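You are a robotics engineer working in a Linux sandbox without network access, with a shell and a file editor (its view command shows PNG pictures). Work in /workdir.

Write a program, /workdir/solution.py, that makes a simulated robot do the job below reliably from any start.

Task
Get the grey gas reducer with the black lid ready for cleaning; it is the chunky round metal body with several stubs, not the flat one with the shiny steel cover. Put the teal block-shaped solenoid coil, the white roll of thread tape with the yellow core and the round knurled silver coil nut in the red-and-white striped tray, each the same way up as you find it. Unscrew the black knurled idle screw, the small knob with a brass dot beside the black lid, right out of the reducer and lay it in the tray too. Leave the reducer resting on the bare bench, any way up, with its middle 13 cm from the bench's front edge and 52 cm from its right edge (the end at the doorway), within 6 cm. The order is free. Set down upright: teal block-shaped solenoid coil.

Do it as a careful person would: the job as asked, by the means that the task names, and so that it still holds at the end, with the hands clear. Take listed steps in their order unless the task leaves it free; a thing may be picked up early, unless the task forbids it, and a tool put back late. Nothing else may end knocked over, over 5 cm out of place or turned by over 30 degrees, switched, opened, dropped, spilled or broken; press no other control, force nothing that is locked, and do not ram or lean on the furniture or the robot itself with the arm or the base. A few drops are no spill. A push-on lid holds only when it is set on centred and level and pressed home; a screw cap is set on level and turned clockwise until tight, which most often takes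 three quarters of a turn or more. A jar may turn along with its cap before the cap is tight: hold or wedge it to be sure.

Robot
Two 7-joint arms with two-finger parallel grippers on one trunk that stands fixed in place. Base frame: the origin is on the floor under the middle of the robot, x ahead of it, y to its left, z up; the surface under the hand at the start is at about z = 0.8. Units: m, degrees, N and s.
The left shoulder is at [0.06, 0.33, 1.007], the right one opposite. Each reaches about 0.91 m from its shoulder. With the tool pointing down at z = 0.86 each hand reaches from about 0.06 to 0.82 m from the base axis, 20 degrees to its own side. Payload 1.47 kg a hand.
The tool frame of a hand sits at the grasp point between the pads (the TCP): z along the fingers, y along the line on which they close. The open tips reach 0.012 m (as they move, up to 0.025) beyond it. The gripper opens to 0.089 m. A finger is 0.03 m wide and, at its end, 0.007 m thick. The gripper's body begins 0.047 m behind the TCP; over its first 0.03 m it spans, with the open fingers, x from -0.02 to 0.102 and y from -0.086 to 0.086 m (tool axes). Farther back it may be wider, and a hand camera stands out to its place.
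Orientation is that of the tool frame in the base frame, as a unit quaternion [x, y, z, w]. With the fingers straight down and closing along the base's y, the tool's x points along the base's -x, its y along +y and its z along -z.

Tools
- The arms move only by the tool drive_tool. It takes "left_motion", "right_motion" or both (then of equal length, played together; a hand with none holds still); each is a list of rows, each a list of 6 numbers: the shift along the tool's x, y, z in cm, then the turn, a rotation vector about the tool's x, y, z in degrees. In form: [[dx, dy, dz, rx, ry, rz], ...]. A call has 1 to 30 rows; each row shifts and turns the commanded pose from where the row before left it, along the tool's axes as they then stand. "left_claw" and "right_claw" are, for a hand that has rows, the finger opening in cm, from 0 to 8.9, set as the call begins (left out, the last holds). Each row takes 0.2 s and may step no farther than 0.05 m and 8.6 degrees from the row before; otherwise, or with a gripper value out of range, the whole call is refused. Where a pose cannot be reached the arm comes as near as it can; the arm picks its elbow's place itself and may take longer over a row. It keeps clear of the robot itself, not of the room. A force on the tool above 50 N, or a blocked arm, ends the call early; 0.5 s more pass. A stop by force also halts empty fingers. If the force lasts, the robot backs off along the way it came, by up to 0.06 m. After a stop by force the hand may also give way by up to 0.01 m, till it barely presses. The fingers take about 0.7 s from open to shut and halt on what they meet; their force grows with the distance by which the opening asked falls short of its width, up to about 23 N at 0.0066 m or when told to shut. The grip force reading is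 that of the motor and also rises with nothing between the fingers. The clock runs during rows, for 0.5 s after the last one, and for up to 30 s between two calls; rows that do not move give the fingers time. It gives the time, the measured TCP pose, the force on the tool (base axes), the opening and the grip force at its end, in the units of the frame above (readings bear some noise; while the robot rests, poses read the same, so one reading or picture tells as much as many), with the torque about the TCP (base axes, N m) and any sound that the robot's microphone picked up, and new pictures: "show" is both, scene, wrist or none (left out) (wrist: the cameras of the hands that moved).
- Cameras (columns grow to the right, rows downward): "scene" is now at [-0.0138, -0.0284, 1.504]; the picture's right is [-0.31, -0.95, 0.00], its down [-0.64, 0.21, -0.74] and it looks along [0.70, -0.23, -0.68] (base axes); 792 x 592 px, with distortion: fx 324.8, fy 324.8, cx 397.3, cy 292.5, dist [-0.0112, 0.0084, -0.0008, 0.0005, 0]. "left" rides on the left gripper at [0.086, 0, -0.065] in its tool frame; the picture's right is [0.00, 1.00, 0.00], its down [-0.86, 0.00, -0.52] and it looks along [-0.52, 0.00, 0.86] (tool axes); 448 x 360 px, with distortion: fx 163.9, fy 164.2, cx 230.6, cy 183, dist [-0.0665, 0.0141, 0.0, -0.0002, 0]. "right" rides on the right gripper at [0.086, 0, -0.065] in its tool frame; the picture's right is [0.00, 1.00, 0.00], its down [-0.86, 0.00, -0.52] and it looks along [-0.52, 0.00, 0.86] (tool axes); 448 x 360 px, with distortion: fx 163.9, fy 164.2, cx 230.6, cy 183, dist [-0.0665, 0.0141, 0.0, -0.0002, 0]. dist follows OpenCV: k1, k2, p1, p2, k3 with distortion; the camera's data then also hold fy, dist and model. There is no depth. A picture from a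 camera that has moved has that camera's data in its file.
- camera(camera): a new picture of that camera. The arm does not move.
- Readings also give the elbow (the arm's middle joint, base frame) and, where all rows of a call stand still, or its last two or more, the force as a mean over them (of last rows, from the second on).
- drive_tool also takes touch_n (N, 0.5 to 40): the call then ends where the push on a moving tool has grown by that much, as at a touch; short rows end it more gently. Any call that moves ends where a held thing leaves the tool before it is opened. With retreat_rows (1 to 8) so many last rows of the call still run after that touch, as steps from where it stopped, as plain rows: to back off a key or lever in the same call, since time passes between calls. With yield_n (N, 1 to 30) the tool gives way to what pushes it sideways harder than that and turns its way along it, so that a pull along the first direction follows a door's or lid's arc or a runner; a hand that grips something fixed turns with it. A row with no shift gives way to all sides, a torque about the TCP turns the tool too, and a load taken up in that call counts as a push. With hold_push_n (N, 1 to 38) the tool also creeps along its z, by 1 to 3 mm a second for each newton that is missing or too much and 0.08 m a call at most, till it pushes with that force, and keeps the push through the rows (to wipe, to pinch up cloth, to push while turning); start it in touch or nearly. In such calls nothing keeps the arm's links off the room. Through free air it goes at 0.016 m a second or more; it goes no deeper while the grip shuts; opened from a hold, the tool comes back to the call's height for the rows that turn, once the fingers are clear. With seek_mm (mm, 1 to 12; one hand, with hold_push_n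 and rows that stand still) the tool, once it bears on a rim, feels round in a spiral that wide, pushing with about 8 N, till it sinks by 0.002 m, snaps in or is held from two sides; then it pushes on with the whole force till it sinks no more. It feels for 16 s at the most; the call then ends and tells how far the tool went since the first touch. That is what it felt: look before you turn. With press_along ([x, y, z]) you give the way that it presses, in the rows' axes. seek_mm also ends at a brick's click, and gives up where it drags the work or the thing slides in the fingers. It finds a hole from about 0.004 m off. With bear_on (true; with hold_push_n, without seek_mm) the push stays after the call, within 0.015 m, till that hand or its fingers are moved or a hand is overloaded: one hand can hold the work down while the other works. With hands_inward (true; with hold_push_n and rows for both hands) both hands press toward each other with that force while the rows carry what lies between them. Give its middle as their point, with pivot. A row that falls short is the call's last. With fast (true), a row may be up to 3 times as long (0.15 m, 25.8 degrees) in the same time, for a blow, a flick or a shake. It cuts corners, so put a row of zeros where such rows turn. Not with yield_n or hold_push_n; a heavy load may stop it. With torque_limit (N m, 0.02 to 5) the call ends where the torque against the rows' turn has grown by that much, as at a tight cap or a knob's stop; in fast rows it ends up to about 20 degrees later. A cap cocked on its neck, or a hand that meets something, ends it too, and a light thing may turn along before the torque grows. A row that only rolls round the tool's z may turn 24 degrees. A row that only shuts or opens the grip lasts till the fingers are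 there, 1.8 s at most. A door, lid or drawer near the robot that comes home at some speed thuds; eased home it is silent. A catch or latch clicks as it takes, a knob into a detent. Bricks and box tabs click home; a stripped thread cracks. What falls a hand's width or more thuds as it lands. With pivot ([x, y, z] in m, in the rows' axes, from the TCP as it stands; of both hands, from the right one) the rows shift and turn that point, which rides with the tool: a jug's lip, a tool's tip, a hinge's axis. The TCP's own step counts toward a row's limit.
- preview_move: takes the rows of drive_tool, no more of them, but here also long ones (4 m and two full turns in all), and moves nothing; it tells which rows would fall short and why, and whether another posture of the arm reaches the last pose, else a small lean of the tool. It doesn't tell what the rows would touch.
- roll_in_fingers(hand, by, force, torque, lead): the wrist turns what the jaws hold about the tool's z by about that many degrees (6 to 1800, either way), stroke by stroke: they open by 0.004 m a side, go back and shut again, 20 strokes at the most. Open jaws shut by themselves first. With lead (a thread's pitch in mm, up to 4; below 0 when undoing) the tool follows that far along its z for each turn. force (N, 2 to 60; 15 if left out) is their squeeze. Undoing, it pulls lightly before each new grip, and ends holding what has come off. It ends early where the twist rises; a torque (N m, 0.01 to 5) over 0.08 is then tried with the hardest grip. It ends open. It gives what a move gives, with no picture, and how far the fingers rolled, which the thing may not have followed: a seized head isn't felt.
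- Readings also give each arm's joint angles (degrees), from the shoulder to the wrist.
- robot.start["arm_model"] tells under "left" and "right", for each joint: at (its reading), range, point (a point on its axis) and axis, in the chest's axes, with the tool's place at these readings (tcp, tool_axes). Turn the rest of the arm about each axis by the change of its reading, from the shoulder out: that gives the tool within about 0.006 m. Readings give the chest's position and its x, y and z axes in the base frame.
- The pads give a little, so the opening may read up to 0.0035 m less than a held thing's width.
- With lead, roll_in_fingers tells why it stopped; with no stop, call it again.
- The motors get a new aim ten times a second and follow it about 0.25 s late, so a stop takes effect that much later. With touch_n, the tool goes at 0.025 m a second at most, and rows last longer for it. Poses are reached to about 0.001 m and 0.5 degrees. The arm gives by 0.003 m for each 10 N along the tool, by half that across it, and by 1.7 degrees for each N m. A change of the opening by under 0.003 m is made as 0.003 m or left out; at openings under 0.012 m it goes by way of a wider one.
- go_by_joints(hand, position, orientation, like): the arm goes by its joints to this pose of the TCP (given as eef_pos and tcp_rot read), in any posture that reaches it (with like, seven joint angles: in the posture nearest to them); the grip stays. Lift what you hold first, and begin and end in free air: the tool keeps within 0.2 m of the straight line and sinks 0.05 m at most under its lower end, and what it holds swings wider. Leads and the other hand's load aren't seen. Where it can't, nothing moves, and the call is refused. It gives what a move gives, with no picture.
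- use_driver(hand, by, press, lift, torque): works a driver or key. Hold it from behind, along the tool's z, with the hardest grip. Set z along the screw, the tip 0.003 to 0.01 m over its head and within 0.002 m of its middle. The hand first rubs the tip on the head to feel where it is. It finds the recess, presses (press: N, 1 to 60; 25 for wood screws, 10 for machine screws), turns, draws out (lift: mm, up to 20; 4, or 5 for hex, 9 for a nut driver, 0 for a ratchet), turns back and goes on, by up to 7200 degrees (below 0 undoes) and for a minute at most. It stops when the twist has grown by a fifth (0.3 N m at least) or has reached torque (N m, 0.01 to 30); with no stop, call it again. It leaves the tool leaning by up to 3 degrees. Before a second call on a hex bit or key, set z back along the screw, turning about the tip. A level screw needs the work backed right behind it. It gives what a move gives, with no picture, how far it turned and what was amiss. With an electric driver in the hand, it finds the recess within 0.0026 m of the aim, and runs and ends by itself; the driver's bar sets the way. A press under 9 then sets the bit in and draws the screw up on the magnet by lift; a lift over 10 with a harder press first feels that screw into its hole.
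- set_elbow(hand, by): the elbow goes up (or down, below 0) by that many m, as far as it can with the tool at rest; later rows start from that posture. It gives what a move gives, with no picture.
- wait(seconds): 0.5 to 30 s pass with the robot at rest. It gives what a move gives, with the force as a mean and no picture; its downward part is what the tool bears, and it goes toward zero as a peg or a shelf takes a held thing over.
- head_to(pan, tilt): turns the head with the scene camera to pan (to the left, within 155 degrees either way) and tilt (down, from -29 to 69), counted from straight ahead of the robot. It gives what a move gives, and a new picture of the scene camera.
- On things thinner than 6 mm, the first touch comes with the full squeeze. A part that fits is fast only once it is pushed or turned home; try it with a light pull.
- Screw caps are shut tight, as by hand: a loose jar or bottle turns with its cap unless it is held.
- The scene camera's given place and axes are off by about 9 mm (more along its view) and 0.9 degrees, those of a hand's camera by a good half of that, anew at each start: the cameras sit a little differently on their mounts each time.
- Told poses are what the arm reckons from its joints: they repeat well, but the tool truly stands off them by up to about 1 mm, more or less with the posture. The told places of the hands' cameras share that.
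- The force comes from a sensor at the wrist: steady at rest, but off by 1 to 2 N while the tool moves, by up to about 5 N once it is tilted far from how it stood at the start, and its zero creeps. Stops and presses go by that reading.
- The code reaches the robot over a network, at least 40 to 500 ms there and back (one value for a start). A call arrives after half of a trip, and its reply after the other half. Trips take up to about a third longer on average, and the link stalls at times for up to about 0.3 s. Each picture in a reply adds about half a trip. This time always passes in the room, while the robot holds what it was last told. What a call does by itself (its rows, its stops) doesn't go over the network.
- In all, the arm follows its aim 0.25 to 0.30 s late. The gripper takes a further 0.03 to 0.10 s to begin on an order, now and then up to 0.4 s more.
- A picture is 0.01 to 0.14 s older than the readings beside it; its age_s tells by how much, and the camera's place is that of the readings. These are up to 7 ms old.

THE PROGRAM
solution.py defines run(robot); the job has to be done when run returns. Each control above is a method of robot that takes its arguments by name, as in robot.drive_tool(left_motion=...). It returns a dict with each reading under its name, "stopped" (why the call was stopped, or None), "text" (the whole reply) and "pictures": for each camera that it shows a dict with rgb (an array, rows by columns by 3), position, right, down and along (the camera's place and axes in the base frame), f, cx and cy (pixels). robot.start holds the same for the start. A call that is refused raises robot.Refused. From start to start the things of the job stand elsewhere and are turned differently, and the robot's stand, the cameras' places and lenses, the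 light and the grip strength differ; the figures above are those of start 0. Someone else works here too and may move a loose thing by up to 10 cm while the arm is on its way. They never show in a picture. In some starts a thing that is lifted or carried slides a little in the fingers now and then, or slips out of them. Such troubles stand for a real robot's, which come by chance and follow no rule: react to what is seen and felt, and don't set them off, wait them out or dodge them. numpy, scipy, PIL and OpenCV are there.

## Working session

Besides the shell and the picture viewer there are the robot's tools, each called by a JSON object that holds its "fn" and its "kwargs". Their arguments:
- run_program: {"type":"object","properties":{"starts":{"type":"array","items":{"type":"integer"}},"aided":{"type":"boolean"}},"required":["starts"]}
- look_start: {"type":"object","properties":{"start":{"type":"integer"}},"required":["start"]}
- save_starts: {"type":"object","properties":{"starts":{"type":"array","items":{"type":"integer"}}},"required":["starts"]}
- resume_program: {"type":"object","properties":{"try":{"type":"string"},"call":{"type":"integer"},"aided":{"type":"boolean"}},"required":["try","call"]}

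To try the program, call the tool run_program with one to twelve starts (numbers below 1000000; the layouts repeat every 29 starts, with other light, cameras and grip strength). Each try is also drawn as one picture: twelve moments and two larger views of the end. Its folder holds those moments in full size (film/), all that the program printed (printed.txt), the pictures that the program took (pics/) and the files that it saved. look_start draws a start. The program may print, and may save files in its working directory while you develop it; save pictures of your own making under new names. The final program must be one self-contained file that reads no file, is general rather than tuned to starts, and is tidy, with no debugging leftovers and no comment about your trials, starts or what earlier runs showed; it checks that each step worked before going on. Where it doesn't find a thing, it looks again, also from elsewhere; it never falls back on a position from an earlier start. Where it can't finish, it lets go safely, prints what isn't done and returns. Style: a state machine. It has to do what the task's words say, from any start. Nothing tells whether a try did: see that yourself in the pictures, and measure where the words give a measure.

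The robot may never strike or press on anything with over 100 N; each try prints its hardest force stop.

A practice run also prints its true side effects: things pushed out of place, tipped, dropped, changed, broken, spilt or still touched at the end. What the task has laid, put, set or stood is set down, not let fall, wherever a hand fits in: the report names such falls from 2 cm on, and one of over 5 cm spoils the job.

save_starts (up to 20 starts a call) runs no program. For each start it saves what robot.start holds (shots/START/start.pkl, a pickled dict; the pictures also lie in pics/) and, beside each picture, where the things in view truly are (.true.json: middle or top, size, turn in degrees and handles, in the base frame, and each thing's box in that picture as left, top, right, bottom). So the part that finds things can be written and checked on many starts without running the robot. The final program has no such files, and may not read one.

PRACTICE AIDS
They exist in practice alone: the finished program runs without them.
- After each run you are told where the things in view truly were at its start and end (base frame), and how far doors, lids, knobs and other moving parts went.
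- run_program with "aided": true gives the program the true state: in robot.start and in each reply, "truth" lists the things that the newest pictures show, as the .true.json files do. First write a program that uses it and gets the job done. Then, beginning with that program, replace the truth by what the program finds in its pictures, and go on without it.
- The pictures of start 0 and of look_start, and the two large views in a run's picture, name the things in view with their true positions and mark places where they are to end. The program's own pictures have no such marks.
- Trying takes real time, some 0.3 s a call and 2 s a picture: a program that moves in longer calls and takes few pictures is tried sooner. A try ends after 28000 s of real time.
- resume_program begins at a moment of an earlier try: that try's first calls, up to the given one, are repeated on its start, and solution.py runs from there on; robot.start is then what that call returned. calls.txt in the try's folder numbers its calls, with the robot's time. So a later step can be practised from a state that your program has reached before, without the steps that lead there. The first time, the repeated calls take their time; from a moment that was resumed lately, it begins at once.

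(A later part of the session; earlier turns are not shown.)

```bash
cd /workdir; grep -v '~ \|CHOOSE\|  more' runs/017_start0/log.txt | cut -c1-170 | sed -n 8,150p
```

```text
  19.1    corner [([0.281, -0.346, 0.8], 0.0, 0.57), ([0.332, -0.346, 0.8], 0.0, 0.46)]
  19.1 APPROACH_PART tape
  19.1    plan right [0.575 0.106 0.83 ] heading 150 lean 0 
  45.6    saw tape 1 views 0.77/50 err [0.9 1.5 1.5] yaw 0.0 tilt 0/0 
  45.6 PICK_PART tape
  47.1    saw tape 1 views 0.76/50 err [0.9 1.6 1.5] yaw 0.0 tilt 0/0 
  47.1    saw tape 2 views 0.81/101 err [1.5 1.1 0.5] yaw 0.0 tilt 0/0 
  52.2    width 0.0561 [ 0.08 -0.2  -0.2 ]
  52.2 CARRY tape
  52.2    carry  foot 0.833 heading 150 slot [ 2.  0. 10.]
  56.8    saw tray 1 views 0.61/54 err [0.8 0.7 0. ] yaw -0.0 tilt 0/0 
  56.8 SET_DOWN tape
  59.9    down True [0.7 0.9 1.6] [ 0.5 -0.5  0.4] 0.0561
  63.3    saw tape 1 views 0.61/40 err [ 3.4  0.7 -2. ] yaw 0.0 tilt 0/0 
  63.3 APPROACH_PART coil
  63.3    plan right [ 0.599 -0.003  0.85 ] heading -36 lean 30 
  71.5    saw coil 1 views 0.62/54 err [0.2 1.2 1.3] yaw -0.7 tilt 0/0 
  71.5 PICK_PART coil
  72.6    saw coil 1 views 0.63/56 err [0.4 1.5 1.3] yaw -0.7 tilt 0/0 
  72.6    saw coil 2 views 0.70/114 BAD err [1.1 1.1 5.9] yaw -0.4 tilt 2/0 
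  79.3    width 0.036 [ 0.23 -0.28  0.24]
  79.3 CARRY coil
  79.3    carry  foot 0.833 heading -90 slot [-50.   0.  21.]
  84.6    missed tray 1 views rival 0.38/23 at [ 0.414 -0.067  0.8  ] truth [0.41, -0.07, 0.81]
  84.6 SEARCH coil
  97.8    saw tray 4 views 0.67/192 err [3.3 1.4 0.2] yaw 0.1 tilt 0/0 rival 0.22/70 at [ 0.455 -0.026  0.797]
  97.8 CARRY coil
  97.8    carry  foot 0.833 heading 90 slot [-50.  -0.  21.]
 104.7    saw tray 1 views 0.67/57 BAD err [ 4.8 -0.2  0.2] yaw -0.0 tilt 0/0 
 104.7 SET_DOWN coil
 107.1    down True [ 0.5  0.2 11.1] [ 0.6 -0.7 -0.4] 0.036
 110.5    saw coil 1 views 0.63/60 err [ 1.6 -1.1 -1.8] yaw 0.1 tilt 0/0 
 110.5 APPROACH_PART nut
 110.5    plan right [ 0.656 -0.059  0.832] heading 0 lean 0 
 115.5    saw nut 1 views 0.72/43 err [0.4 1.6 0. ] yaw 0.0 tilt 0/0 
 115.5 PICK_PART nut
 116.8    saw nut 1 views 0.69/41 err [0.1 1.  0. ] yaw 0.0 tilt 0/0 
 116.8    saw nut 2 views 0.73/83 err [1.  1.3 1. ] yaw 0.0 tilt 0/0 
 121.8    width 0.022 [ 0.45 -0.3  -0.13]
 121.8 CARRY nut
 121.8    carry  foot 0.833 heading -90 slot [58. 14.  8.]
 127.6    saw tray 1 views 0.51/36 BAD err [3.9 2.3 0.2] yaw 0.0 tilt 0/0 
 127.6 SET_DOWN nut
 130.7    down True [-0.2  0.1  1.8] [ 0.5 -0.2  0.1] 0.022
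 134.1    saw nut 1 views 0.72/37 err [-0.1  2.6 -1.8] yaw 0.0 tilt 0/0 
 134.1 APPROACH_SCREW screw
 148.3    saw reducer 3 views 0.71/142 err [-0.6  2.3  1.3] yaw 0.6 tilt 61/61 
 152.1    knob 0.55 [ 0.5 -2.   0. ]
 155.8 UNSCREW screw
 159.3    stroke 0 [-0.7 -2.4  4.7] 0.0189 [-1.4 -0.6 -0.4] err [-0.6  2.3  0.3] yaw 0.6 tilt 61/61
 204.3    stroke 8 [ 0.  -0.1  0.4] 0.0189 [-0.3  0.2 -2.4] err [-0.6  2.3  0.3] yaw 0.6 tilt 61/60
 249.9    stroke 16 [-0.7 -0.2 -0.1] 0.0183 [-0.2  0.7 -1.8] err [0.4 2.3 0.3] yaw -0.4 tilt 61/60
 299.1    stroke 24 [-0.1  0.2  0.4] 0.0183 [-0.1 -0.5 -2.7] err [1.4 2.3 0.3] yaw -0.4 tilt 61/60
 344.4    stroke 32 [-1.2  1.3  2.1] 0.018 [ 0.1  0.3 -1.9] err [1.4 3.3 0.3] yaw -0.4 tilt 61/60
 390.7    stroke 40 [-0.9  1.9  1.6] 0.018 [ 1.  -0.2 -2.4] BAD err [3.4 3.3 0.3] yaw -1.4 tilt 61/60
 436.6    stroke 48 [-0.5 -0.   2.1] 0.0183 [-0.3  0.8 -2.7] BAD err [6.4 3.3 0.3] yaw -1.4 tilt 61/60
 483.1    stroke 56 [ 4.5 -2.9 -2.9] 0.018 [-1.5 -0.7 -2.4] BAD err [6.4 2.3 0.3] yaw -2.4 tilt 61/60
 537.0    stroke 64 [ 1.1 -4.4 -1.2] 0.0189 [-7.9 -1.3 -3.5] err [ 4.4  0.3 -0.7] yaw -8.4 tilt 61/60
 543.9    stroke 65 [-2.1  0.1  0.3] 0.018 [ 1.3 -0.5 -1.7] BAD err [6.4 0.3 0.3] yaw -2.4 tilt 61/60
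 549.7    stroke 66 [-0.4  1.   2.2] 0.018 [ 0.5 -0.4 -2.2] BAD err [6.4 0.3 0.3] yaw -3.4 tilt 61/60
 554.1    stroke 67 [0.3 0.4 1.3] 0.018 [ 0.2  0.6 -2.2] BAD err [6.4 0.3 0.3] yaw -3.4 tilt 61/60
 558.6    stroke 68 [ 0.6 -0.7  0.6] 0.018 [ 0.6 -0.2 -1.6] BAD err [6.4 0.3 0.3] yaw -2.4 tilt 61/60
 564.7    stroke 69 [ 0.8 -0.2 -1.3] 0.018 [ 0.5 -0.4 -1.7] BAD err [7.4 0.3 0.3] yaw -3.4 tilt 61/60
 570.5    stroke 70 [0.1 0.2 1.4] 0.018 [ 0.   0.9 -1.8] BAD err [6.4 0.3 0.3] yaw -3.4 tilt 61/60
 574.9    stroke 71 [ 0.2 -1.3  1.8] 0.018 [ 0.4 -0.2 -2.1] BAD err [7.4 0.3 0.3] yaw -3.4 tilt 61/60
 579.3    stroke 72 [ 0.9 -0.6 -1.4] 0.018 [ 0.1  0.7 -1.8] BAD err [6.4 0.3 0.3] yaw -3.4 tilt 61/60
 585.1    stroke 73 [ 0.  -0.9 -0.4] 0.018 [-0.6 -0.  -2.2] BAD err [6.4 0.3 0.3] yaw -3.4 tilt 61/60
 591.0    stroke 74 [0.1 0.4 0.6] 0.018 [-0.9  1.3 -2.3] BAD err [5.4 0.3 0.3] yaw -4.4 tilt 61/60
 597.0    stroke 75 [ 0.9  0.7 -1.4] 0.018 [-0.3  0.3 -2.7] BAD err [6.4 0.3 0.3] yaw -4.4 tilt 61/60
 602.8    stroke 76 [0.3 0.9 0.9] 0.018 [-0.3  0.2 -3. ] BAD err [6.4 0.3 0.3] yaw -4.4 tilt 61/60
 607.2    stroke 77 [ 0.8 -0.1 -1.7] 0.018 [ 1.1 -0.3 -1.5] BAD err [7.4 0.3 0.3] yaw -3.4 tilt 61/60
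 613.0    stroke 78 [ 1.4  0.4 -1.6] 0.0183 [ 0.4  0.6 -1.8] BAD err [ 7.4 -0.7  0.3] yaw -3.4 tilt 61/60
 618.9    stroke 79 [ 0.8 -0.2  0.1] 0.018 [ 0.4  0.5 -2. ] BAD err [ 7.4 -0.7  0.3] yaw -3.4 tilt 61/60
 624.7    stroke 80 [ 0.2 -0.8  2.8] 0.018 [ 0.3  0.3 -2.2] BAD err [ 7.4 -0.7  0.3] yaw -3.4 tilt 61/60
 629.1    stroke 81 [ 0.3 -1.1  1.1] 0.018 [-0.4  0.  -2.1] BAD err [ 7.4 -0.7  0.3] yaw -4.4 tilt 61/60
 633.5    stroke 82 [ 0.4 -0.7 -0.7] 0.018 [ 0.   0.6 -1.9] BAD err [ 6.4 -0.7  0.3] yaw -4.4 tilt 61/60
 639.7    stroke 83 [ 0.6  0.2 -0.5] 0.0189 [-0.2 -0.6 -1.9] BAD err [ 7.4 -0.7  0.3] yaw -4.4 tilt 61/60
 645.5    stroke 84 [-0.2 -1.1  1.1] 0.0189 [-0.3  0.9 -2.5] BAD err [ 6.4 -0.7  0.3] yaw -4.4 tilt 61/60
 650.1    stroke 85 [ 0.1 -0.2 -0.8] 0.0189 [-0.1 -0.2 -2.1] BAD err [ 7.4 -0.7  0.3] yaw -4.4 tilt 61/60
 655.9    stroke 86 [ 0.2  0.2 -0.7] 0.0189 [ 0.1 -0.1 -2.2] BAD err [ 7.4 -0.7  0.3] yaw -4.4 tilt 61/60
 661.7    stroke 87 [0.1 0.1 0.9] 0.0189 [-0.3  1.  -2.7] BAD err [ 6.4 -0.7  0.3] yaw -4.4 tilt 61/60
 666.1    stroke 88 [-0.6 -2.  -1.7] 0.0183 [-0.6 -0.4 -2.1] BAD err [ 6.4 -0.7  0.3] yaw -5.4 tilt 61/60
 671.9    stroke 89 [ 0.3  0.1 -0.9] 0.018 [-0.5 -0.5 -2.3] BAD err [ 6.4 -1.7  0.3] yaw -5.4 tilt 61/60
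 675.0 SETBACK the screw does not come out
 675.0 RECOVER screw
 675.0    recover [0.6513 0.0443 0.9287] 0.0273 [-0.4 -1.5 -1.6] None
 679.2 APPROACH_SCREW screw
 686.5    saw reducer 3 views 0.67/135 err [0.3 0.8 0.7] yaw 0.3 tilt 60/61 
 690.9    knob 0.65 [-0.4  1.4  0. ]
 694.6 UNSCREW screw
 697.6    stroke 0 [-0.2  0.1  0.4] 0.0183 [-0.9 -0.4 -0.1] err [-0.7  0.8 -0.3] yaw 0.3 tilt 60/60
 743.4    stroke 8 [-1.7  1.1  2.5] 0.0183 [-0.4 -0.1 -1.9] err [ 2.3  1.8 -0.3] yaw 0.3 tilt 60/60
 790.8    stroke 16 [0.3 1.9 1.2] 0.0183 [ 0.6  0.7 -2.2] BAD err [ 5.3  1.8 -0.3] yaw 0.3 tilt 60/60
 829.7    stroke 24 [0.  1.6 1.4] 0.018 [ 0.2  0.1 -2.1] BAD err [ 5.3  1.8 -0.3] yaw -0.7 tilt 60/60
 872.4    stroke 32 [0.4 0.1 0.9] 0.018 [ 0.1  0.3 -2.1] BAD err [ 6.3  1.8 -0.3] yaw -1.7 tilt 60/60
 915.5    stroke 40 [0.8 1.2 0.9] 0.018 [-0.   0.4 -2.4] BAD err [ 6.3  1.8 -0.3] yaw -1.7 tilt 60/60
 962.8    stroke 48 [0.5 1.1 1.8] 0.018 [-0.   0.3 -1.9] BAD err [ 6.3  0.8 -0.3] yaw -1.7 tilt 60/60
1004.5    stroke 56 [0.4 0.7 0.8] 0.018 [-0.1  0.2 -2.3] BAD err [ 6.3  0.8 -0.3] yaw -2.7 tilt 60/60
1054.8    stroke 64 [-0.8  1.2  0.2] 0.0183 [ 1.   1.5 -2.5] BAD err [ 5.3 -2.2 -0.3] yaw -3.7 tilt 60/60
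1060.6    stroke 65 [-0.1  1.3  2.6] 0.018 [ 0.7  0.9 -2.6] BAD err [ 6.3 -1.2 -0.3] yaw -2.7 tilt 60/60
1065.0    stroke 66 [-0.3  0.6  2.5] 0.018 [ 0.5 -0.2 -1.5] BAD err [ 7.3 -1.2 -0.3] yaw -2.7 tilt 60/60
1069.6    stroke 67 [-0.2  1.4  2. ] 0.018 [ 0.2  0.2 -1. ] BAD err [ 7.3 -1.2 -0.3] yaw -3.7 tilt 60/60
1074.0    stroke 68 [0.  0.4 1.6] 0.018 [ 0.2 -0.5 -1.3] BAD err [ 7.3 -1.2 -0.3] yaw -3.7 tilt 60/60
1078.4    stroke 69 [-0.5 -0.8  2.4] 0.018 [ 0.  -0.4 -1.2] BAD err [ 7.3 -1.2 -0.3] yaw -3.7 tilt 60/60
1082.8    stroke 70 [0.1 0.1 0.1] 0.018 [ 0.   0.3 -1.1] BAD err [ 7.3 -1.2 -0.3] yaw -3.7 tilt 60/60
1088.7    stroke 71 [-1.1  0.1  2.7] 0.018 [-0.4  0.6 -2.1] BAD err [ 7.3 -1.2 -0.3] yaw -3.7 tilt 60/60
1093.2    stroke 72 [-0.4  0.4  2.3] 0.018 [ 0.2 -0.2 -1.8] BAD err [ 7.3 -1.2 -0.3] yaw -3.7 tilt 60/60
1098.4    stroke 73 [-0.9 -0.1  2. ] 0.018 [-0.4  0.6 -1.7] BAD err [ 6.3 -1.2 -0.3] yaw -4.7 tilt 60/60
1103.0    stroke 74 [ 0.1 -0.  -0.1] 0.018 [ 0.7 -0.5 -1.2] BAD err [ 7.3 -1.2 -0.3] yaw -3.7 tilt 60/60
1108.8    stroke 75 [-0.5 -0.4  2.5] 0.018 [ 0.5 -0.2 -1.4] BAD err [ 7.3 -1.2 -0.3] yaw -3.7 tilt 60/60
1113.5    stroke 76 [0.2 0.1 0.1] 0.018 [ 0.3  0.4 -1.5] BAD err [ 7.3 -1.2 -0.3] yaw -3.7 tilt 60/60
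1119.5    stroke 77 [-0.3 -0.2  2.1] 0.018 [-0.2  0.4 -1.6] BAD err [ 7.3 -1.2 -0.3] yaw -3.7 tilt 60/60
1123.9    stroke 78 [0.8 0.6 2.2] 0.018 [ 0.   0.  -1.3] BAD err [ 7.3 -1.2 -0.3] yaw -3.7 tilt 60/60
1128.3    stroke 79 [-0.5  0.2  2.9] 0.018 [-0.2 -0.1 -1.7] BAD err [ 8.3 -1.2 -0.3] yaw -3.7 tilt 60/60
1132.7    stroke 80 [0.  0.6 0.8] 0.018 [-0.5 -0.2 -1.7] BAD err [ 7.3 -1.2 -0.3] yaw -4.7 tilt 60/60
1138.7    stroke 81 [-1.4  1.1  1.9] 0.018 [-0.5  0.4 -2. ] BAD err [ 7.3 -1.2 -0.3] yaw -4.7 tilt 60/60
1143.0    stroke 82 [0.  0.6 0.7] 0.018 [ 0.1  0.1 -1.8] BAD err [ 7.3 -2.2 -0.3] yaw -4.7 tilt 60/60
1148.9    stroke 83 [-1.   1.3  1.9] 0.018 [ 0.  -0.5 -2. ] BAD err [ 7.3 -1.2 -0.3] yaw -4.7 tilt 60/60
1153.3    stroke 84 [-0.9  0.2  0.6] 0.0183 [ 0.   0.1 -2. ] BAD err [ 7.3 -2.2 -0.3] yaw -4.7 tilt 60/60
1159.3    stroke 85 [-0.4  2.   1.4] 0.018 [ 0.  -0.4 -2.2] BAD err [ 7.3 -2.2 -0.3] yaw -4.7 tilt 60/60
1164.0    stroke 86 [-1.1  0.3  0.4] 0.0183 [-0.2  0.3 -2. ] BAD err [ 6.3 -2.2 -0.3] yaw -5.7 tilt 60/60
1169.8    stroke 87 [-0.1  0.1 -0.2] 0.018 [-0.3 -0.7 -2.7] BAD err [ 5.3 -2.2 -0.3] yaw -6.7 tilt 60/60
1175.6    stroke 88 [ 2.2 -0.6 -1.8] 0.018 [ 0.7 -1.2 -2. ] BAD err [ 5.3 -2.2 -0.3] yaw -5.7 tilt 60/60
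1182.2    stroke 89 [-1.7  0.2  0.4] 0.018 [-1.1  1.3 -2.6] BAD err [ 5.3 -2.2 -0.3] yaw -5.7 tilt 60/60
1186.0 SETBACK the screw does not come out
1186.0 RECOVER screw
1186.0    recover [0.6472 0.039  0.9303] 0.0273 [-0.8 -1.4  0.1] None
1190.2 APPROACH_SCREW screw
1197.3    saw reducer 3 views 0.64/130 err [1.4 1.9 0.1] yaw 0.4 tilt 61/61 
1200.9    go right [0.645 0.008 0.941] err 3.7 mm 0.3 deg [ -34   65   73   95   -2   36 -118] 
1200.9    knob 0.63 [-1.2  1.3  0. ]
1203.8 UNSCREW screw
1206.6    stroke 0 [-1.6 -0.1  0.9] 0.018 [-0.9  0.2 -0.6] err [ 0.4  0.9 -0.9] yaw 0.4 tilt 61/60
1252.5    stroke 8 [0.2 0.8 1.1] 0.018 [-0.2  0.7 -1.5] err [ 2.4  1.9 -0.9] yaw 0.4 tilt 61/60
1298.4    stroke 16 [1.  1.1 1.5] 0.0189 [-0.2  0.8 -2.4] err [ 2.4  1.9 -0.9] yaw 0.4 tilt 61/60
1344.4    stroke 24 [-0.9  0.9  2.4] 0.018 [ 0.2  0.2 -2.1] BAD err [ 4.4  2.9 -0.9] yaw 0.4 tilt 61/60
1390.0    stroke 32 [-0.1 -1.1 -0.1] 0.018 [-0.2 -0.3 -2.7] BAD err [ 5.4  2.9 -0.9] yaw -0.6 tilt 61/60
1435.6    stroke 40 [ 0.7 -0.2 -0.1] 0.0183 [ 0.4 -0.6 -1.9] BAD err [ 6.4  1.9 -0.9] yaw -0.6 tilt 61/60
1478.0    stroke 48 [ 1.1  0.9 -0.9] 0.0183 [ 0.1 -0.  -1.7] BAD err [ 6.4  1.9 -0.9] yaw -0.6 tilt 61/60
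1523.9    stroke 56 [-0.1  0.1 -0.2] 0.018 [-0.2  0.7 -2.9] BAD err [ 6.4  1.9 -0.9] yaw -1.6 tilt 61/60
1569.4    stroke 64 [ 0.5 -0.3  0.4] 0.0189 [ 0.1  0.8 -2.4] BAD err [ 7.4  1.9 -0.9] yaw -1.6 tilt 61/60
1575.4    stroke 65 [ 0.8 -0.6  1. ] 0.0189 [-0.1 -0.3 -2.4] BAD err [ 7.4  1.9 -0.9] yaw -1.6 tilt 61/60
1580.2    stroke 66 [ 0.9 -1.1 -0.6] 0.0183 [-0.7  0.4 -2.7] BAD err [ 7.4  1.9 -0.9] yaw -2.6 tilt 61/60
```

```bash
cd /workdir; grep -v '~ \|CHOOSE\|  more' runs/017_start3/log.txt | cut -c1-170 | sed -n '/APPROACH_SCREW/,$p' | head -70
```

```text
 175.0 APPROACH_SCREW screw
 184.1    go right [ 0.744 -0.056  0.967] err 2.4 mm 0.4 deg [   4   53   14   50   32   71 -165] 
 184.1    saw reducer 3 views 0.71/139 err [-0.7 -0.2 -0.3] yaw 0.5 tilt 60/61 
 189.1    knob 0.58 [ 1.  -0.8  0. ]
 191.8 UNSCREW screw
 194.9    stroke 0 [-1.   1.   2.2] 0.0189 [ 0.1  0.1 -0.2] err [-0.7 -0.2 -0.3] yaw 0.5 tilt 60/61
 231.3    stroke 8 [-2.   3.   0.4] 0.0189 [ 0.2 -0.5 -1. ] err [ 0.3 -1.2 -1.3] yaw 0.5 tilt 60/61
 269.4    stroke 16 [-0.8  0.7  1.8] 0.0184 [ 0.  -0.1 -1.5] err [ 1.3 -1.2 -0.3] yaw -0.5 tilt 60/61
 305.9    stroke 24 [1.1 1.1 1.6] 0.0189 [-0.2  0.2 -0.9] err [ 1.3 -1.2 -0.3] yaw -0.5 tilt 60/61
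 343.9    stroke 32 [-0.6  1.5  2.5] 0.0189 [-0.2 -0.  -1.7] err [ 1.3 -1.2 -0.3] yaw -0.5 tilt 60/61
 380.2    stroke 40 [-0.5  1.6  2.3] 0.0184 [-0.   0.3 -1.9] err [ 1.3 -1.2 -0.3] yaw -0.5 tilt 60/61
 416.7    stroke 48 [-1.   1.9  3.6] 0.0189 [ 0.4 -0.7 -0.9] err [ 2.3 -1.2 -0.3] yaw -0.5 tilt 60/61
 453.1    stroke 56 [0.7 1.6 1.7] 0.0184 [-0.2  0.  -1.3] err [ 2.3 -1.2 -1.3] yaw -1.5 tilt 60/61
 490.0    stroke 64 [0.2 1.1 2. ] 0.0189 [ 0.5  0.1 -2.4] err [ 1.3 -1.2 -1.3] yaw -1.5 tilt 60/60
 495.3    stroke 65 [ 1.9  0.3 -0. ] 0.018 [-0.3  0.1 -1.7] err [ 2.3 -1.2 -1.3] yaw -1.5 tilt 60/61
 501.5 CARRY screw
 501.5    carry  foot 0.833 heading 0 slot [ 54. -12.  11.]
 513.7    saw tray 1 views 0.59/45 err [ 1.8 -1.   0. ] yaw -0.3 tilt 0/0 
 513.7 SET_DOWN screw
 516.8    down True [-0.6 -0.1  1.7] [-0.7  0.1  0.1] 0.018
 520.3    saw screw 1 views 0.67/35 err [-0.8 -1.2 -1.7] yaw 0.0 tilt 0/90 rival 0.54/22 at [ 0.474 -0.078  0.811]
 520.3 GRIP_REDUCER reducer
 520.3    no way to viewpoint 178.5151954170263
 520.3    no way to viewpoint 253.5151954170263
 520.3    no way to viewpoint 223.5151954170263
 520.3 SETBACK too few viewpoints could be reached
 520.3 RECOVER reducer
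 520.3    recover [ 0.4746 -0.066   0.9101] 0.0248 [-0.8 -0.1 -0.2] None
 524.6 GRIP_REDUCER reducer
 524.6    no way to viewpoint 178.5151954170263
 524.6    no way to viewpoint 253.5151954170263
 524.6    no way to viewpoint 223.5151954170263
 524.6 SETBACK too few viewpoints could be reached
 524.6 RECOVER reducer
 524.6    recover [ 0.4167 -0.0655  0.9793] 0.0367 [-0.9  0.1 -0.3] None
 528.7 GRIP_REDUCER reducer
 528.7    no way to viewpoint 178.5151954170263
 528.7    no way to viewpoint 253.5151954170263
 528.7    no way to viewpoint 223.5151954170263
 528.7 SETBACK too few viewpoints could be reached
 528.7 RECOVER reducer
 528.7    recover [ 0.3584 -0.0656  1.0475] 0.0488 [-0.7  0.4 -0.4] None
 528.7 GRIP_REDUCER reducer
 528.7    no way to viewpoint 178.5151954170263
 528.7    no way to viewpoint 253.5151954170263
 528.7    no way to viewpoint 223.5151954170263
 528.7 SETBACK too few viewpoints could be reached
 528.7 RECOVER reducer
 528.7    recover [ 0.3584 -0.0656  1.0475] 0.0488 [-0.7  0.4 -0.4] None
 528.7 GRIP_REDUCER reducer
 528.7    no way to viewpoint 178.5151954170263
 528.7    no way to viewpoint 253.5151954170263
 528.7    no way to viewpoint 223.5151954170263
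 528.7 SETBACK too few viewpoints could be reached
 528.7 RECOVER reducer
 528.7    recover [ 0.3584 -0.0656  1.0475] 0.0488 [-0.7  0.4 -0.4] None
 528.7 GRIP_REDUCER reducer
 528.7    no way to viewpoint 178.5151954170263
 528.7    no way to viewpoint 253.5151954170263
 528.7    no way to viewpoint 223.5151954170263
 528.7 SETBACK too few viewpoints could be reached
 528.7 RECOVER reducer
 528.7    recover [ 0.3584 -0.0656  1.0475] 0.0488 [-0.7  0.4 -0.4] None
 528.7 GRIP_REDUCER reducer
 528.7    no way to viewpoint 178.5151954170263
 528.7    no way to viewpoint 253.5151954170263
 528.7    no way to viewpoint 223.5151954170263
 528.7 SETBACK too few viewpoints could be reached
 528.7 RECOVER reducer
 528.7    recover [ 0.3584 -0.0656  1.0475] 0.0488 [-0.7  0.4 -0.4] None
```

```bash
cd /workdir; ls old; grep -n "def unscrew" -A62 old/*job*.py | cut -c1-190 | head -120; grep -n "KNOB" old/*.py | cut -c1-200 | head -20
```

```text
40_plan.py
50_job.py
src_aided
182:    def unscrew(self):
183-        arm = self.arm
184-        grip = screw_grip(self.known["reducer"], self.screw_out, 30)
185-        for stroke in range(STROKES):
186-            arm.play([grip] + [grip] * 0, opening=0.027) if stroke == 0 else None
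187-            rest = arm.force
188-            arm.rows([STILL] * 3 + [[0, 0, 0, 0, 0, -20]] * 3 + [[0, 0, -0.12, 0, 0, 0]] + [STILL] * 3, 0.010)
189-            pull = (arm.force - rest) @ arm.pose.R
190-            if stroke % 8 == 0 or stroke > 62: log('   stroke', stroke, pull.round(1), arm.opening, ((arm.pose.p - grip.p) @ grip.R * 1000).round(1))  #DEV
191-            self.screw_out += SCREW_PITCH / 6
192-            if pull[2] < 0.8:
193-                arm.rows([[0, 0, -0.15, 0, 0, 0]] + [STILL] * 3)
194-                log('   more', ((arm.force - rest) @ arm.pose.R).round(1))  #DEV
195-                if ((arm.force - rest) @ arm.pose.R)[2] < 0.8:
196-                    self.holding = True
197-                    arm.go(backed(arm.pose, 0.035), step=0.005)
198-                    return State.LAY_SCREW
199-            grip = backed(grip, SCREW_PITCH / 6)
200-            turned = Pose(grip.p, arm.pose.R)
201-            arm.play([turned] * 2 + [Pose(grip.p, grip.R @ rz(a)) for a in (-40, -20, 0)] + [grip] * 0, opening=0.027)
202-        arm.go(backed(grip, 0.06))
203-        self.done.add("screw")
204-        return State.CHOOSE
205-
206-    def lay_screw(self):
207-        arm = self.arm
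208-        release = screw_release(self.known["tray"], arm)
209-        arm.travel(shifted(release, 0.05 * Z), self.obstacles(), load=np.array([[0, 0, 0.035, 0.013]]))
210-        self.see("tray", [arm.look()])
211-        release = screw_release(self.known["tray"], arm)
212-        arm.go(shifted(release, 0.025 * Z), step=0.015)
213-        touched = arm.feel(shifted(release, -0.006 * Z), 1.5)
214-        log('   down', touched, ((arm.pose.p - release.p) * 1000).round(1), arm.force, arm.opening)  #DEV
215-        arm.grip(KNOB_WIDTH + RELEASE_PLAY)
216-        self.holding = False
217-        arm.go(shifted(release, HOVER * Z), step=0.015)
218-        self.see("screw", [arm.look()])
219-        self.done.add("screw")
220-        return State.CHOOSE
221-
222-    def grip_reducer(self):
223-        self.use(self.right)
224-        arm = self.arm
225-        self.look_at_reducer()
226-        arm.travel(backed(drum_grip(self.known["reducer"]), 0.10), self.obstacles(), opening=WIDE_OPEN)
227-        if self.see("reducer", [arm.look()]) > 0.005:
228-            return State.CHOOSE
229-        grip = drum_grip(self.known["reducer"])
230-        arm.go(backed(grip, 0.085), step=0.02)
231-        if arm.feel(grip, 4.0):
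232-            raise Setback("the fingers met something on their way round the reducer")
233-        width = arm.grip(0.05)
234-        log('   width', width, arm.force)  #DEV
235-        if abs(width - DRUM_WIDTH) > 0.006:
236-            raise Setback("the fingers did not close on the reducer")
237-        self.holding = True
238-        return State.CARRY_REDUCER
239-
240-    def carry_reducer(self):
241-        arm, source = self.arm, self.known["reducer"]
242-        grip = arm.pose
243-        target = Spot(self.goal, BENCH_Z, source.yaw + 30)
244-        release = carried(grip, source, target)
old/40_plan.py:81:    return Pose(placed(KNOB_TOP + (0.0155 + out) * Z, body), frame(-body.R[:, 2], body.R[:, 0]) @ rz(20 + roll))
old/50_job.py:215:        arm.grip(KNOB_WIDTH + RELEASE_PLAY)
```

```bash
cd /workdir; grep -n "~ screw" runs/017_start0/log.txt | cut -c1-130 | head -60; for s in 1 2; do grep 'stroke [0-9]*[08] \|SETBACK\|CARRY screw' runs/017_start$s/log.txt | cut -c1-150; done
```

```text
75: 159.3    ~ screw [0.657, 0.069, 0.912] 168.0 61 -> [0.657, 0.069, 0.912] -153.0 61
77: 163.8    ~ screw [0.657, 0.069, 0.912] -152.0 61 -> [0.659, 0.069, 0.914] -54.0 60
78: 170.4    ~ screw [0.656, 0.069, 0.912] -50.0 61 -> [0.658, 0.069, 0.914] -10.0 60
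79: 176.2    ~ screw [0.656, 0.069, 0.912] -11.0 61 -> [0.659, 0.069, 0.914] 30.0 60
80: 179.2    ~ screw [0.659, 0.069, 0.914] 30.0 60 -> [0.656, 0.069, 0.912] 40.0 61
81: 182.0    ~ screw [0.656, 0.069, 0.912] 40.0 61 -> [0.657, 0.069, 0.914] 136.0 61
82: 187.9    ~ screw [0.656, 0.069, 0.912] 138.0 61 -> [0.657, 0.069, 0.914] 173.0 61
83: 192.6    ~ screw [0.656, 0.069, 0.912] 174.0 61 -> [0.658, 0.069, 0.914] -134.0 60
84: 195.7    ~ screw [0.657, 0.068, 0.914] -133.0 60 -> [0.655, 0.068, 0.912] -120.0 61
85: 198.5    ~ screw [0.655, 0.068, 0.912] -120.0 61 -> [0.658, 0.068, 0.915] -33.0 60
86: 201.5    ~ screw [0.658, 0.068, 0.915] -33.0 60 -> [0.655, 0.068, 0.912] -29.0 61
87: 204.3    ~ screw [0.655, 0.068, 0.912] -29.0 61 -> [0.658, 0.068, 0.914] 3.0 60
89: 210.1    ~ screw [0.655, 0.067, 0.913] 4.0 61 -> [0.658, 0.067, 0.915] 75.0 60
90: 213.1    ~ screw [0.658, 0.067, 0.915] 74.0 60 -> [0.655, 0.067, 0.913] 89.0 61
91: 215.9    ~ screw [0.655, 0.067, 0.913] 89.0 61 -> [0.658, 0.067, 0.915] 156.0 60
92: 220.3    ~ screw [0.655, 0.067, 0.913] 156.0 61 -> [0.658, 0.067, 0.915] -171.0 60
93: 223.4    ~ screw [0.658, 0.067, 0.915] -171.0 60 -> [0.655, 0.067, 0.913] -165.0 61
94: 226.4    ~ screw [0.655, 0.067, 0.913] -165.0 61 -> [0.658, 0.067, 0.915] -70.0 60
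95: 229.4    ~ screw [0.657, 0.067, 0.915] -69.0 60 -> [0.655, 0.067, 0.913] -56.0 61
96: 232.2    ~ screw [0.655, 0.067, 0.913] -56.0 61 -> [0.658, 0.067, 0.916] -13.0 60
97: 235.3    ~ screw [0.657, 0.066, 0.915] -13.0 60 -> [0.655, 0.066, 0.913] -28.0 61
98: 238.1    ~ screw [0.655, 0.066, 0.913] -28.0 61 -> [0.658, 0.066, 0.916] 4.0 60
99: 241.9    ~ screw [0.658, 0.066, 0.916] 4.0 60 -> [0.655, 0.066, 0.913] 11.0 61
100: 244.7    ~ screw [0.655, 0.066, 0.913] 11.0 61 -> [0.657, 0.066, 0.915] 97.0 60
101: 249.9    ~ screw [0.654, 0.066, 0.913] 101.0 61 -> [0.658, 0.066, 0.916] 159.0 60
103: 253.0    ~ screw [0.657, 0.066, 0.916] 159.0 60 -> [0.654, 0.066, 0.913] 153.0 61
104: 256.0    ~ screw [0.654, 0.066, 0.913] 153.0 61 -> [0.658, 0.066, 0.916] -174.0 60
105: 259.8    ~ screw [0.657, 0.065, 0.916] -174.0 60 -> [0.654, 0.065, 0.913] 176.0 61
106: 262.8    ~ screw [0.654, 0.065, 0.913] 176.0 61 -> [0.657, 0.065, 0.916] -131.0 60
107: 264.4    ~ screw [0.657, 0.065, 0.916] -131.0 60 -> [0.654, 0.065, 0.913] -125.0 61
108: 268.2    ~ screw [0.654, 0.065, 0.913] -125.0 61 -> [0.658, 0.065, 0.917] -35.0 60
109: 271.2    ~ screw [0.657, 0.065, 0.916] -35.0 60 -> [0.654, 0.065, 0.913] -56.0 61
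110: 274.0    ~ screw [0.654, 0.065, 0.913] -56.0 61 -> [0.658, 0.065, 0.917] -12.0 60
111: 277.8    ~ screw [0.657, 0.065, 0.917] -12.0 60 -> [0.654, 0.065, 0.913] -18.0 61
112: 281.4    ~ screw [0.654, 0.065, 0.913] -18.0 61 -> [0.657, 0.065, 0.916] 17.0 60
113: 285.2    ~ screw [0.656, 0.064, 0.916] 17.0 60 -> [0.654, 0.064, 0.914] -13.0 61
114: 288.8    ~ screw [0.654, 0.064, 0.914] -13.0 61 -> [0.657, 0.064, 0.916] 24.0 60
115: 290.4    ~ screw [0.657, 0.064, 0.916] 24.0 60 -> [0.653, 0.065, 0.914] 8.0 61
116: 293.2    ~ screw [0.653, 0.065, 0.914] 8.0 61 -> [0.658, 0.065, 0.917] 88.0 60
117: 296.3    ~ screw [0.658, 0.065, 0.917] 88.0 60 -> [0.653, 0.064, 0.914] 97.0 61
118: 299.1    ~ screw [0.653, 0.064, 0.914] 97.0 61 -> [0.657, 0.064, 0.916] 158.0 60
120: 302.1    ~ screw [0.657, 0.064, 0.916] 158.0 60 -> [0.653, 0.064, 0.914] 154.0 61
121: 304.9    ~ screw [0.653, 0.064, 0.914] 154.0 61 -> [0.657, 0.064, 0.917] -172.0 60
122: 308.7    ~ screw [0.656, 0.064, 0.917] -172.0 60 -> [0.653, 0.064, 0.914] 178.0 61
123: 311.7    ~ screw [0.653, 0.064, 0.914] 178.0 61 -> [0.656, 0.064, 0.916] -121.0 60
124: 316.1    ~ screw [0.653, 0.064, 0.914] -119.0 61 -> [0.656, 0.064, 0.917] -33.0 60
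125: 317.8    ~ screw [0.656, 0.064, 0.917] -33.0 60 -> [0.653, 0.064, 0.914] -31.0 61
126: 321.4    ~ screw [0.653, 0.064, 0.914] -31.0 61 -> [0.656, 0.064, 0.917] 1.0 60
127: 324.4    ~ screw [0.656, 0.064, 0.917] 2.0 60 -> [0.653, 0.064, 0.914] -5.0 61
128: 327.2    ~ screw [0.653, 0.064, 0.914] -5.0 61 -> [0.657, 0.064, 0.917] 47.0 60
129: 330.2    ~ screw [0.656, 0.063, 0.917] 47.0 60 -> [0.653, 0.063, 0.914] 23.0 61
130: 333.2    ~ screw [0.653, 0.063, 0.914] 23.0 61 -> [0.657, 0.063, 0.918] 122.0 60
131: 337.0    ~ screw [0.656, 0.063, 0.917] 122.0 60 -> [0.652, 0.063, 0.914] 30.0 61
132: 340.0    ~ screw [0.652, 0.063, 0.914] 30.0 61 -> [0.656, 0.063, 0.917] 128.0 60
133: 341.6    ~ screw [0.656, 0.063, 0.917] 128.0 60 -> [0.652, 0.062, 0.914] 26.0 61
134: 344.4    ~ screw [0.652, 0.062, 0.914] 26.0 61 -> [0.657, 0.063, 0.918] 125.0 60
136: 346.0    ~ screw [0.657, 0.063, 0.918] 125.0 60 -> [0.652, 0.062, 0.914] 52.0 61
137: 349.6    ~ screw [0.652, 0.062, 0.914] 52.0 61 -> [0.657, 0.062, 0.918] 145.0 60
138: 352.0    ~ screw [0.657, 0.062, 0.918] 145.0 60 -> [0.652, 0.062, 0.914] 95.0 61
139: 355.6    ~ screw [0.652, 0.062, 0.914] 95.0 61 -> [0.656, 0.062, 0.918] 158.0 60
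 160.8    stroke 0 [-0.3  0.3  0.2] 0.0189 [-0.2 -0.6 -0.3] err [-1.4  1.4 -0.4] yaw 0.5 tilt 61/61
 212.3    stroke 8 [-1.1  0.7  0.4] 0.0189 [ 0.2  0.2 -2.2] err [-1.4  1.4 -0.4] yaw 0.5 tilt 61/60
 423.2    stroke 40 [ 0.3 -0.2  0.8] 0.0179 [ 0.4 -0.  -2.1] err [ 3.6  2.4 -0.4] yaw -1.5 tilt 61/60
 472.2    stroke 48 [1.3 1.7 0.2] 0.0179 [-0.2  1.  -2.7] BAD err [ 4.6  2.4 -0.4] yaw -1.5 tilt 61/60
 606.4    stroke 68 [0.1 0.1 2.4] 0.0185 [ 0.1  1.3 -2. ] BAD err [ 4.6  1.4 -0.4] yaw -1.5 tilt 61/60
 619.4    stroke 70 [ 0.4 -1.4 -0.8] 0.0179 [-0.1  2.  -2.8] BAD err [ 5.6  1.4 -0.4] yaw -2.5 tilt 61/60
 669.6    stroke 78 [ 0.4  0.5 -0.2] 0.0179 [-0.   0.7 -2.9] BAD err [ 4.6  0.4 -0.4] yaw -3.5 tilt 61/60
 682.5    stroke 80 [ 1.6 -4.2 -0.5] 0.0189 [ 0.7 -2.1 -1.6] err [ 3.6  0.4 -0.4] yaw -4.5 tilt 61/60
 736.2    stroke 88 [ 1.7 -0.2 -0.1] 0.0179 [ 0.7 -0.9 -2.5] BAD err [ 6.6 -0.6 -0.4] yaw -4.5 tilt 61/60
 746.1 SETBACK the screw does not come out
 769.6    stroke 0 [-0.8  1.4  2.1] 0.0185 [-0.2 -0.6 -0.2] err [-0.4 -0.4 -1.2] yaw -0.1 tilt 60/61
 817.6    stroke 8 [-0.5  0.1  0.1] 0.0189 [-0.1  0.8 -1.3] err [ 0.6  0.6 -1.2] yaw -1.1 tilt 60/60
1003.4    stroke 40 [0.7 0.4 1. ] 0.0179 [ 0.3 -0.1 -2. ] BAD err [ 4.6  1.6 -1.2] yaw -2.1 tilt 60/60
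1051.2    stroke 48 [ 0.5 -0.6  1. ] 0.0179 [ 0.2  0.3 -2.1] BAD err [ 5.6  0.6 -1.2] yaw -2.1 tilt 60/60
1168.9    stroke 68 [ 2.1 -4.1 -2.2] 0.0179 [-0.4 -3.1 -1.1] err [ 3.6 -0.4 -1.2] yaw -5.1 tilt 60/60
1181.9    stroke 70 [ 1.2 -1.9 -0.3] 0.0175 [ 1.2 -3.  -0.9] err [ 3.6 -0.4 -1.2] yaw -4.1 tilt 60/60
1214.9 CARRY screw
 203.7    stroke 0 [-1.1  1.2  1.9] 0.0186 [-0.  -0.6  0. ] err [-1.4  0.5 -1.1] yaw 0.4 tilt 60/61
 244.7    stroke 8 [-0.8  1.6  2.3] 0.0186 [-0.1  0.5 -0.8] err [-1.4  0.5 -2.1] yaw 0.4 tilt 60/61
 401.8    stroke 40 [0.6 1.3 2. ] 0.0186 [ 0.1  0.5 -1.3] err [-0.4  0.5 -2.1] yaw 0.4 tilt 60/60
 442.9    stroke 48 [-0.5  1.4  2.5] 0.0182 [-0.1 -0.2 -2.2] err [-0.4  0.5 -2.1] yaw -0.6 tilt 60/61
 532.7 CARRY screw
 561.9 CARRY screw
 592.1 CARRY screw
 622.7 CARRY screw
 653.4 CARRY screw
 683.9 CARRY screw
 811.9 CARRY screw
```

```bash
cd /workdir; grep -v 'CHOOSE\|  more\|stroke' runs/017_start2/log.txt | sed -n '/CARRY screw/,$p' | cut -c1-170 | head -60; grep -h "tray 1 views" runs/017_start*/log.txt | cut -c1-90
```

```text
 532.7 CARRY screw
 532.7    carry  foot 0.833 heading 180 slot [ 54. -24.  11.]
 538.1    ~ screw [0.647, -0.023, 0.936] -178.0 60 -> [0.424, -0.066, 0.852] -160.0 41
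 538.1    missed tray 1 views rival 0.38/38 at [ 0.413 -0.121  0.8  ] truth [0.41, -0.12, 0.81]
 538.1 SEARCH screw
 545.5    ~ screw [0.424, -0.066, 0.852] -160.0 41 -> [0.416, -0.122, 0.885] 6.0 14
 549.5    ~ screw [0.416, -0.122, 0.885] 6.0 14 -> [0.412, -0.152, 0.901] -89.0 7
 553.6    ~ screw [0.412, -0.152, 0.901] -89.0 7 -> [0.444, -0.124, 0.902] -9.0 7
 557.7    ~ screw [0.445, -0.125, 0.902] -9.0 7 -> [0.423, -0.087, 0.903] 71.0 7
 561.9    ~ screw [0.423, -0.088, 0.903] 71.0 7 -> [0.382, -0.104, 0.902] 151.0 7
 561.9    saw tray 4 views 0.62/195 err [ 1.6  0.3 -1.5] yaw 179.8 tilt 0/0 rival 0.28/87 at [ 0.411 -0.045  0.798]
 561.9 CARRY screw
 561.9    carry  foot 0.833 heading 180 slot [ 54. -24.  11.]
 568.4    ~ screw [0.382, -0.104, 0.902] 151.0 7 -> [0.422, -0.065, 0.85] 180.0 41
 568.4    missed tray 1 views rival 0.39/40 at [ 0.414 -0.12   0.8  ] truth [0.41, -0.12, 0.81]
 568.4 SEARCH screw
 575.7    ~ screw [0.422, -0.065, 0.849] 180.0 41 -> [0.416, -0.122, 0.883] 6.0 14
 579.8    ~ screw [0.416, -0.122, 0.883] 6.0 14 -> [0.412, -0.153, 0.903] -89.0 7
 583.9    ~ screw [0.412, -0.153, 0.903] -89.0 7 -> [0.445, -0.124, 0.9] -9.0 7
 588.0    ~ screw [0.444, -0.124, 0.9] -9.0 7 -> [0.423, -0.087, 0.9] 71.0 7
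 592.1    ~ screw [0.423, -0.087, 0.9] 71.0 7 -> [0.382, -0.103, 0.9] 151.0 7
 592.1    saw tray 4 views 0.64/199 err [ 1.8  0.2 -1.3] yaw 179.8 tilt 0/0 rival 0.29/90 at [ 0.412 -0.045  0.798]
 592.1 CARRY screw
 592.1    carry  foot 0.833 heading 180 slot [ 54. -24.  11.]
 598.8    ~ screw [0.382, -0.103, 0.9] 151.0 7 -> [0.421, -0.066, 0.849] -180.0 41
 598.8    missed tray 1 views rival 0.40/40 at [ 0.414 -0.12   0.8  ] truth [0.41, -0.12, 0.81]
 598.8 SEARCH screw
 606.2    ~ screw [0.421, -0.066, 0.849] 180.0 41 -> [0.415, -0.122, 0.88] 5.0 14
 610.2    ~ screw [0.415, -0.122, 0.88] 5.0 14 -> [0.412, -0.152, 0.9] -89.0 7
 614.5    ~ screw [0.412, -0.152, 0.9] -89.0 7 -> [0.446, -0.125, 0.901] -9.0 7
 618.6    ~ screw [0.446, -0.125, 0.901] -9.0 7 -> [0.423, -0.087, 0.9] 71.0 7
 622.7    ~ screw [0.423, -0.087, 0.9] 71.0 7 -> [0.383, -0.104, 0.9] 151.0 7
 622.7    saw tray 4 views 0.64/204 err [ 1.7  0.3 -1.2] yaw 179.8 tilt 0/0 rival 0.28/87 at [ 0.411 -0.046  0.797]
 622.7 CARRY screw
 622.7    carry  foot 0.833 heading 180 slot [ 54. -24.  11.]
 629.5    ~ screw [0.383, -0.103, 0.9] 151.0 7 -> [0.42, -0.065, 0.848] -180.0 41
 629.5    missed tray 1 views rival 0.39/39 at [ 0.414 -0.12   0.8  ] truth [0.41, -0.12, 0.81]
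 629.5 SEARCH screw
 636.9    ~ screw [0.419, -0.065, 0.848] 180.0 41 -> [0.416, -0.121, 0.88] 5.0 14
 640.9    ~ screw [0.416, -0.121, 0.88] 5.0 14 -> [0.413, -0.152, 0.9] -89.0 7
 645.1    ~ screw [0.413, -0.152, 0.9] -89.0 7 -> [0.444, -0.125, 0.9] -9.0 7
 649.3    ~ screw [0.445, -0.125, 0.901] -9.0 7 -> [0.424, -0.088, 0.9] 71.0 7
 653.4    ~ screw [0.424, -0.087, 0.9] 71.0 7 -> [0.382, -0.102, 0.9] 151.0 7
 653.4    saw tray 4 views 0.62/197 err [ 1.5  0.  -1.8] yaw 179.7 tilt 0/0 rival 0.27/86 at [ 0.411 -0.045  0.797]
 653.4 CARRY screw
 653.4    carry  foot 0.833 heading 180 slot [ 54. -24.  11.]
 660.0    ~ screw [0.382, -0.102, 0.9] 151.0 7 -> [0.419, -0.066, 0.847] -180.0 41
 660.0    missed tray 1 views rival 0.40/40 at [ 0.413 -0.122  0.8  ] truth [0.41, -0.12, 0.81]
 660.0 SEARCH screw
 667.4    ~ screw [0.42, -0.066, 0.847] 180.0 41 -> [0.415, -0.12, 0.876] 9.0 15
 671.6    ~ screw [0.415, -0.12, 0.876] 9.0 15 -> [0.412, -0.153, 0.897] -89.0 7
 675.7    ~ screw [0.412, -0.153, 0.897] -89.0 7 -> [0.444, -0.125, 0.894] -9.0 7
 679.8    ~ screw [0.444, -0.125, 0.894] -9.0 7 -> [0.422, -0.088, 0.894] 71.0 7
 683.9    ~ screw [0.422, -0.088, 0.894] 71.0 7 -> [0.382, -0.104, 0.895] 151.0 7
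 683.9    saw tray 4 views 0.64/200 err [ 1.6 -0.  -1.7] yaw -0.3 tilt 0/0 rival 0.27/86 at [ 0.411 -0.045  0.797]
 683.9 CARRY screw
 683.9    carry  foot 0.833 heading 180 slot [ 54. -24.  11.]
 690.6    ~ screw [0.383, -0.104, 0.894] 151.0 7 -> [0.416, -0.065, 0.843] 180.0 41
 690.6    missed tray 1 views rival 0.42/42 at [ 0.414 -0.12   0.8  ] truth [0.41, -0.12, 0.81]
 690.6 SET_DOWN screw
  56.8    saw tray 1 views 0.61/54 err [0.8 0.7 0. ] yaw -0.0 tilt 0/0 
  84.6    missed tray 1 views rival 0.38/23 at [ 0.414 -0.067  0.8  ] truth [0.41, -0.07, 
 104.7    saw tray 1 views 0.67/57 BAD err [ 4.8 -0.2  0.2] yaw -0.0 tilt 0/0 
 127.6    saw tray 1 views 0.51/36 BAD err [3.9 2.3 0.2] yaw 0.0 tilt 0/0 
1762.4    saw tray 1 views 0.59/53 err [3.1 1.5 0.2] yaw -0.0 tilt 0/0 
  56.8    saw tray 1 views 0.67/61 err [ 2.3 -0.7  0. ] yaw -0.1 tilt 0/0 
  83.3    missed tray 1 views rival 0.27/16 at [ 0.461 -0.072  0.8  ] truth [0.46, -0.07, 
 106.1    saw tray 1 views 0.65/55 err [ 3.4 -1.7  0.1] yaw -0.3 tilt 0/0 
 132.7    saw tray 1 views 0.47/35 err [ 3.3 -1.7  0.1] yaw -0.4 tilt 0/0 
1227.8    saw tray 1 views 0.61/53 err [2.  0.2 0.1] yaw -0.2 tilt 0/0 
  64.9    saw tray 1 views 0.62/55 err [-1.3 -2.   0. ] yaw -0.2 tilt 0/0 
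  96.4    missed tray 1 views rival 0.41/24 at [ 0.413 -0.119  0.8  ] truth [0.41, -0.12, 
 119.8    saw tray 1 views 0.52/43 err [ 1.1 -2.6  0. ] yaw 0.4 tilt 0/0 
 146.7    missed tray 1 views rival 0.33/21 at [ 0.41  -0.121  0.8  ] truth [0.41, -0.12, 
 167.4    saw tray 1 views 0.53/39 err [ 1.2 -0.9  0. ] yaw 0.2 tilt 0/0 
 538.1    missed tray 1 views rival 0.38/38 at [ 0.413 -0.121  0.8  ] truth [0.41, -0.12, 
 568.4    missed tray 1 views rival 0.39/40 at [ 0.414 -0.12   0.8  ] truth [0.41, -0.12, 
 598.8    missed tray 1 views rival 0.40/40 at [ 0.414 -0.12   0.8  ] truth [0.41, -0.12, 
 629.5    missed tray 1 views rival 0.39/39 at [ 0.414 -0.12   0.8  ] truth [0.41, -0.12, 
 660.0    missed tray 1 views rival 0.40/40 at [ 0.413 -0.122  0.8  ] truth [0.41, -0.12, 
 690.6    missed tray 1 views rival 0.42/42 at [ 0.414 -0.12   0.8  ] truth [0.41, -0.12, 
 821.0    missed tray 1 views rival 0.41/41 at [ 0.413 -0.121  0.8  ] truth [0.41, -0.12, 
  58.5    saw tray 1 views 0.60/54 err [-0.9 -1.   0. ] yaw -0.3 tilt 0/0 
 124.6    missed tray 1 views rival 0.29/17 at [ 0.463 -0.122  0.8  ] truth [0.46, -0.12, 
 144.5    saw tray 1 views 0.58/49 err [ 3.1 -2.7  0. ] yaw -0.2 tilt 0/0 
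 168.4    saw tray 1 views 0.50/37 err [ 2.8 -2.   0. ] yaw -0.6 tilt 0/0 
 513.7    saw tray 1 views 0.59/45 err [ 1.8 -1.   0. ] yaw -0.3 tilt 0/0 
```

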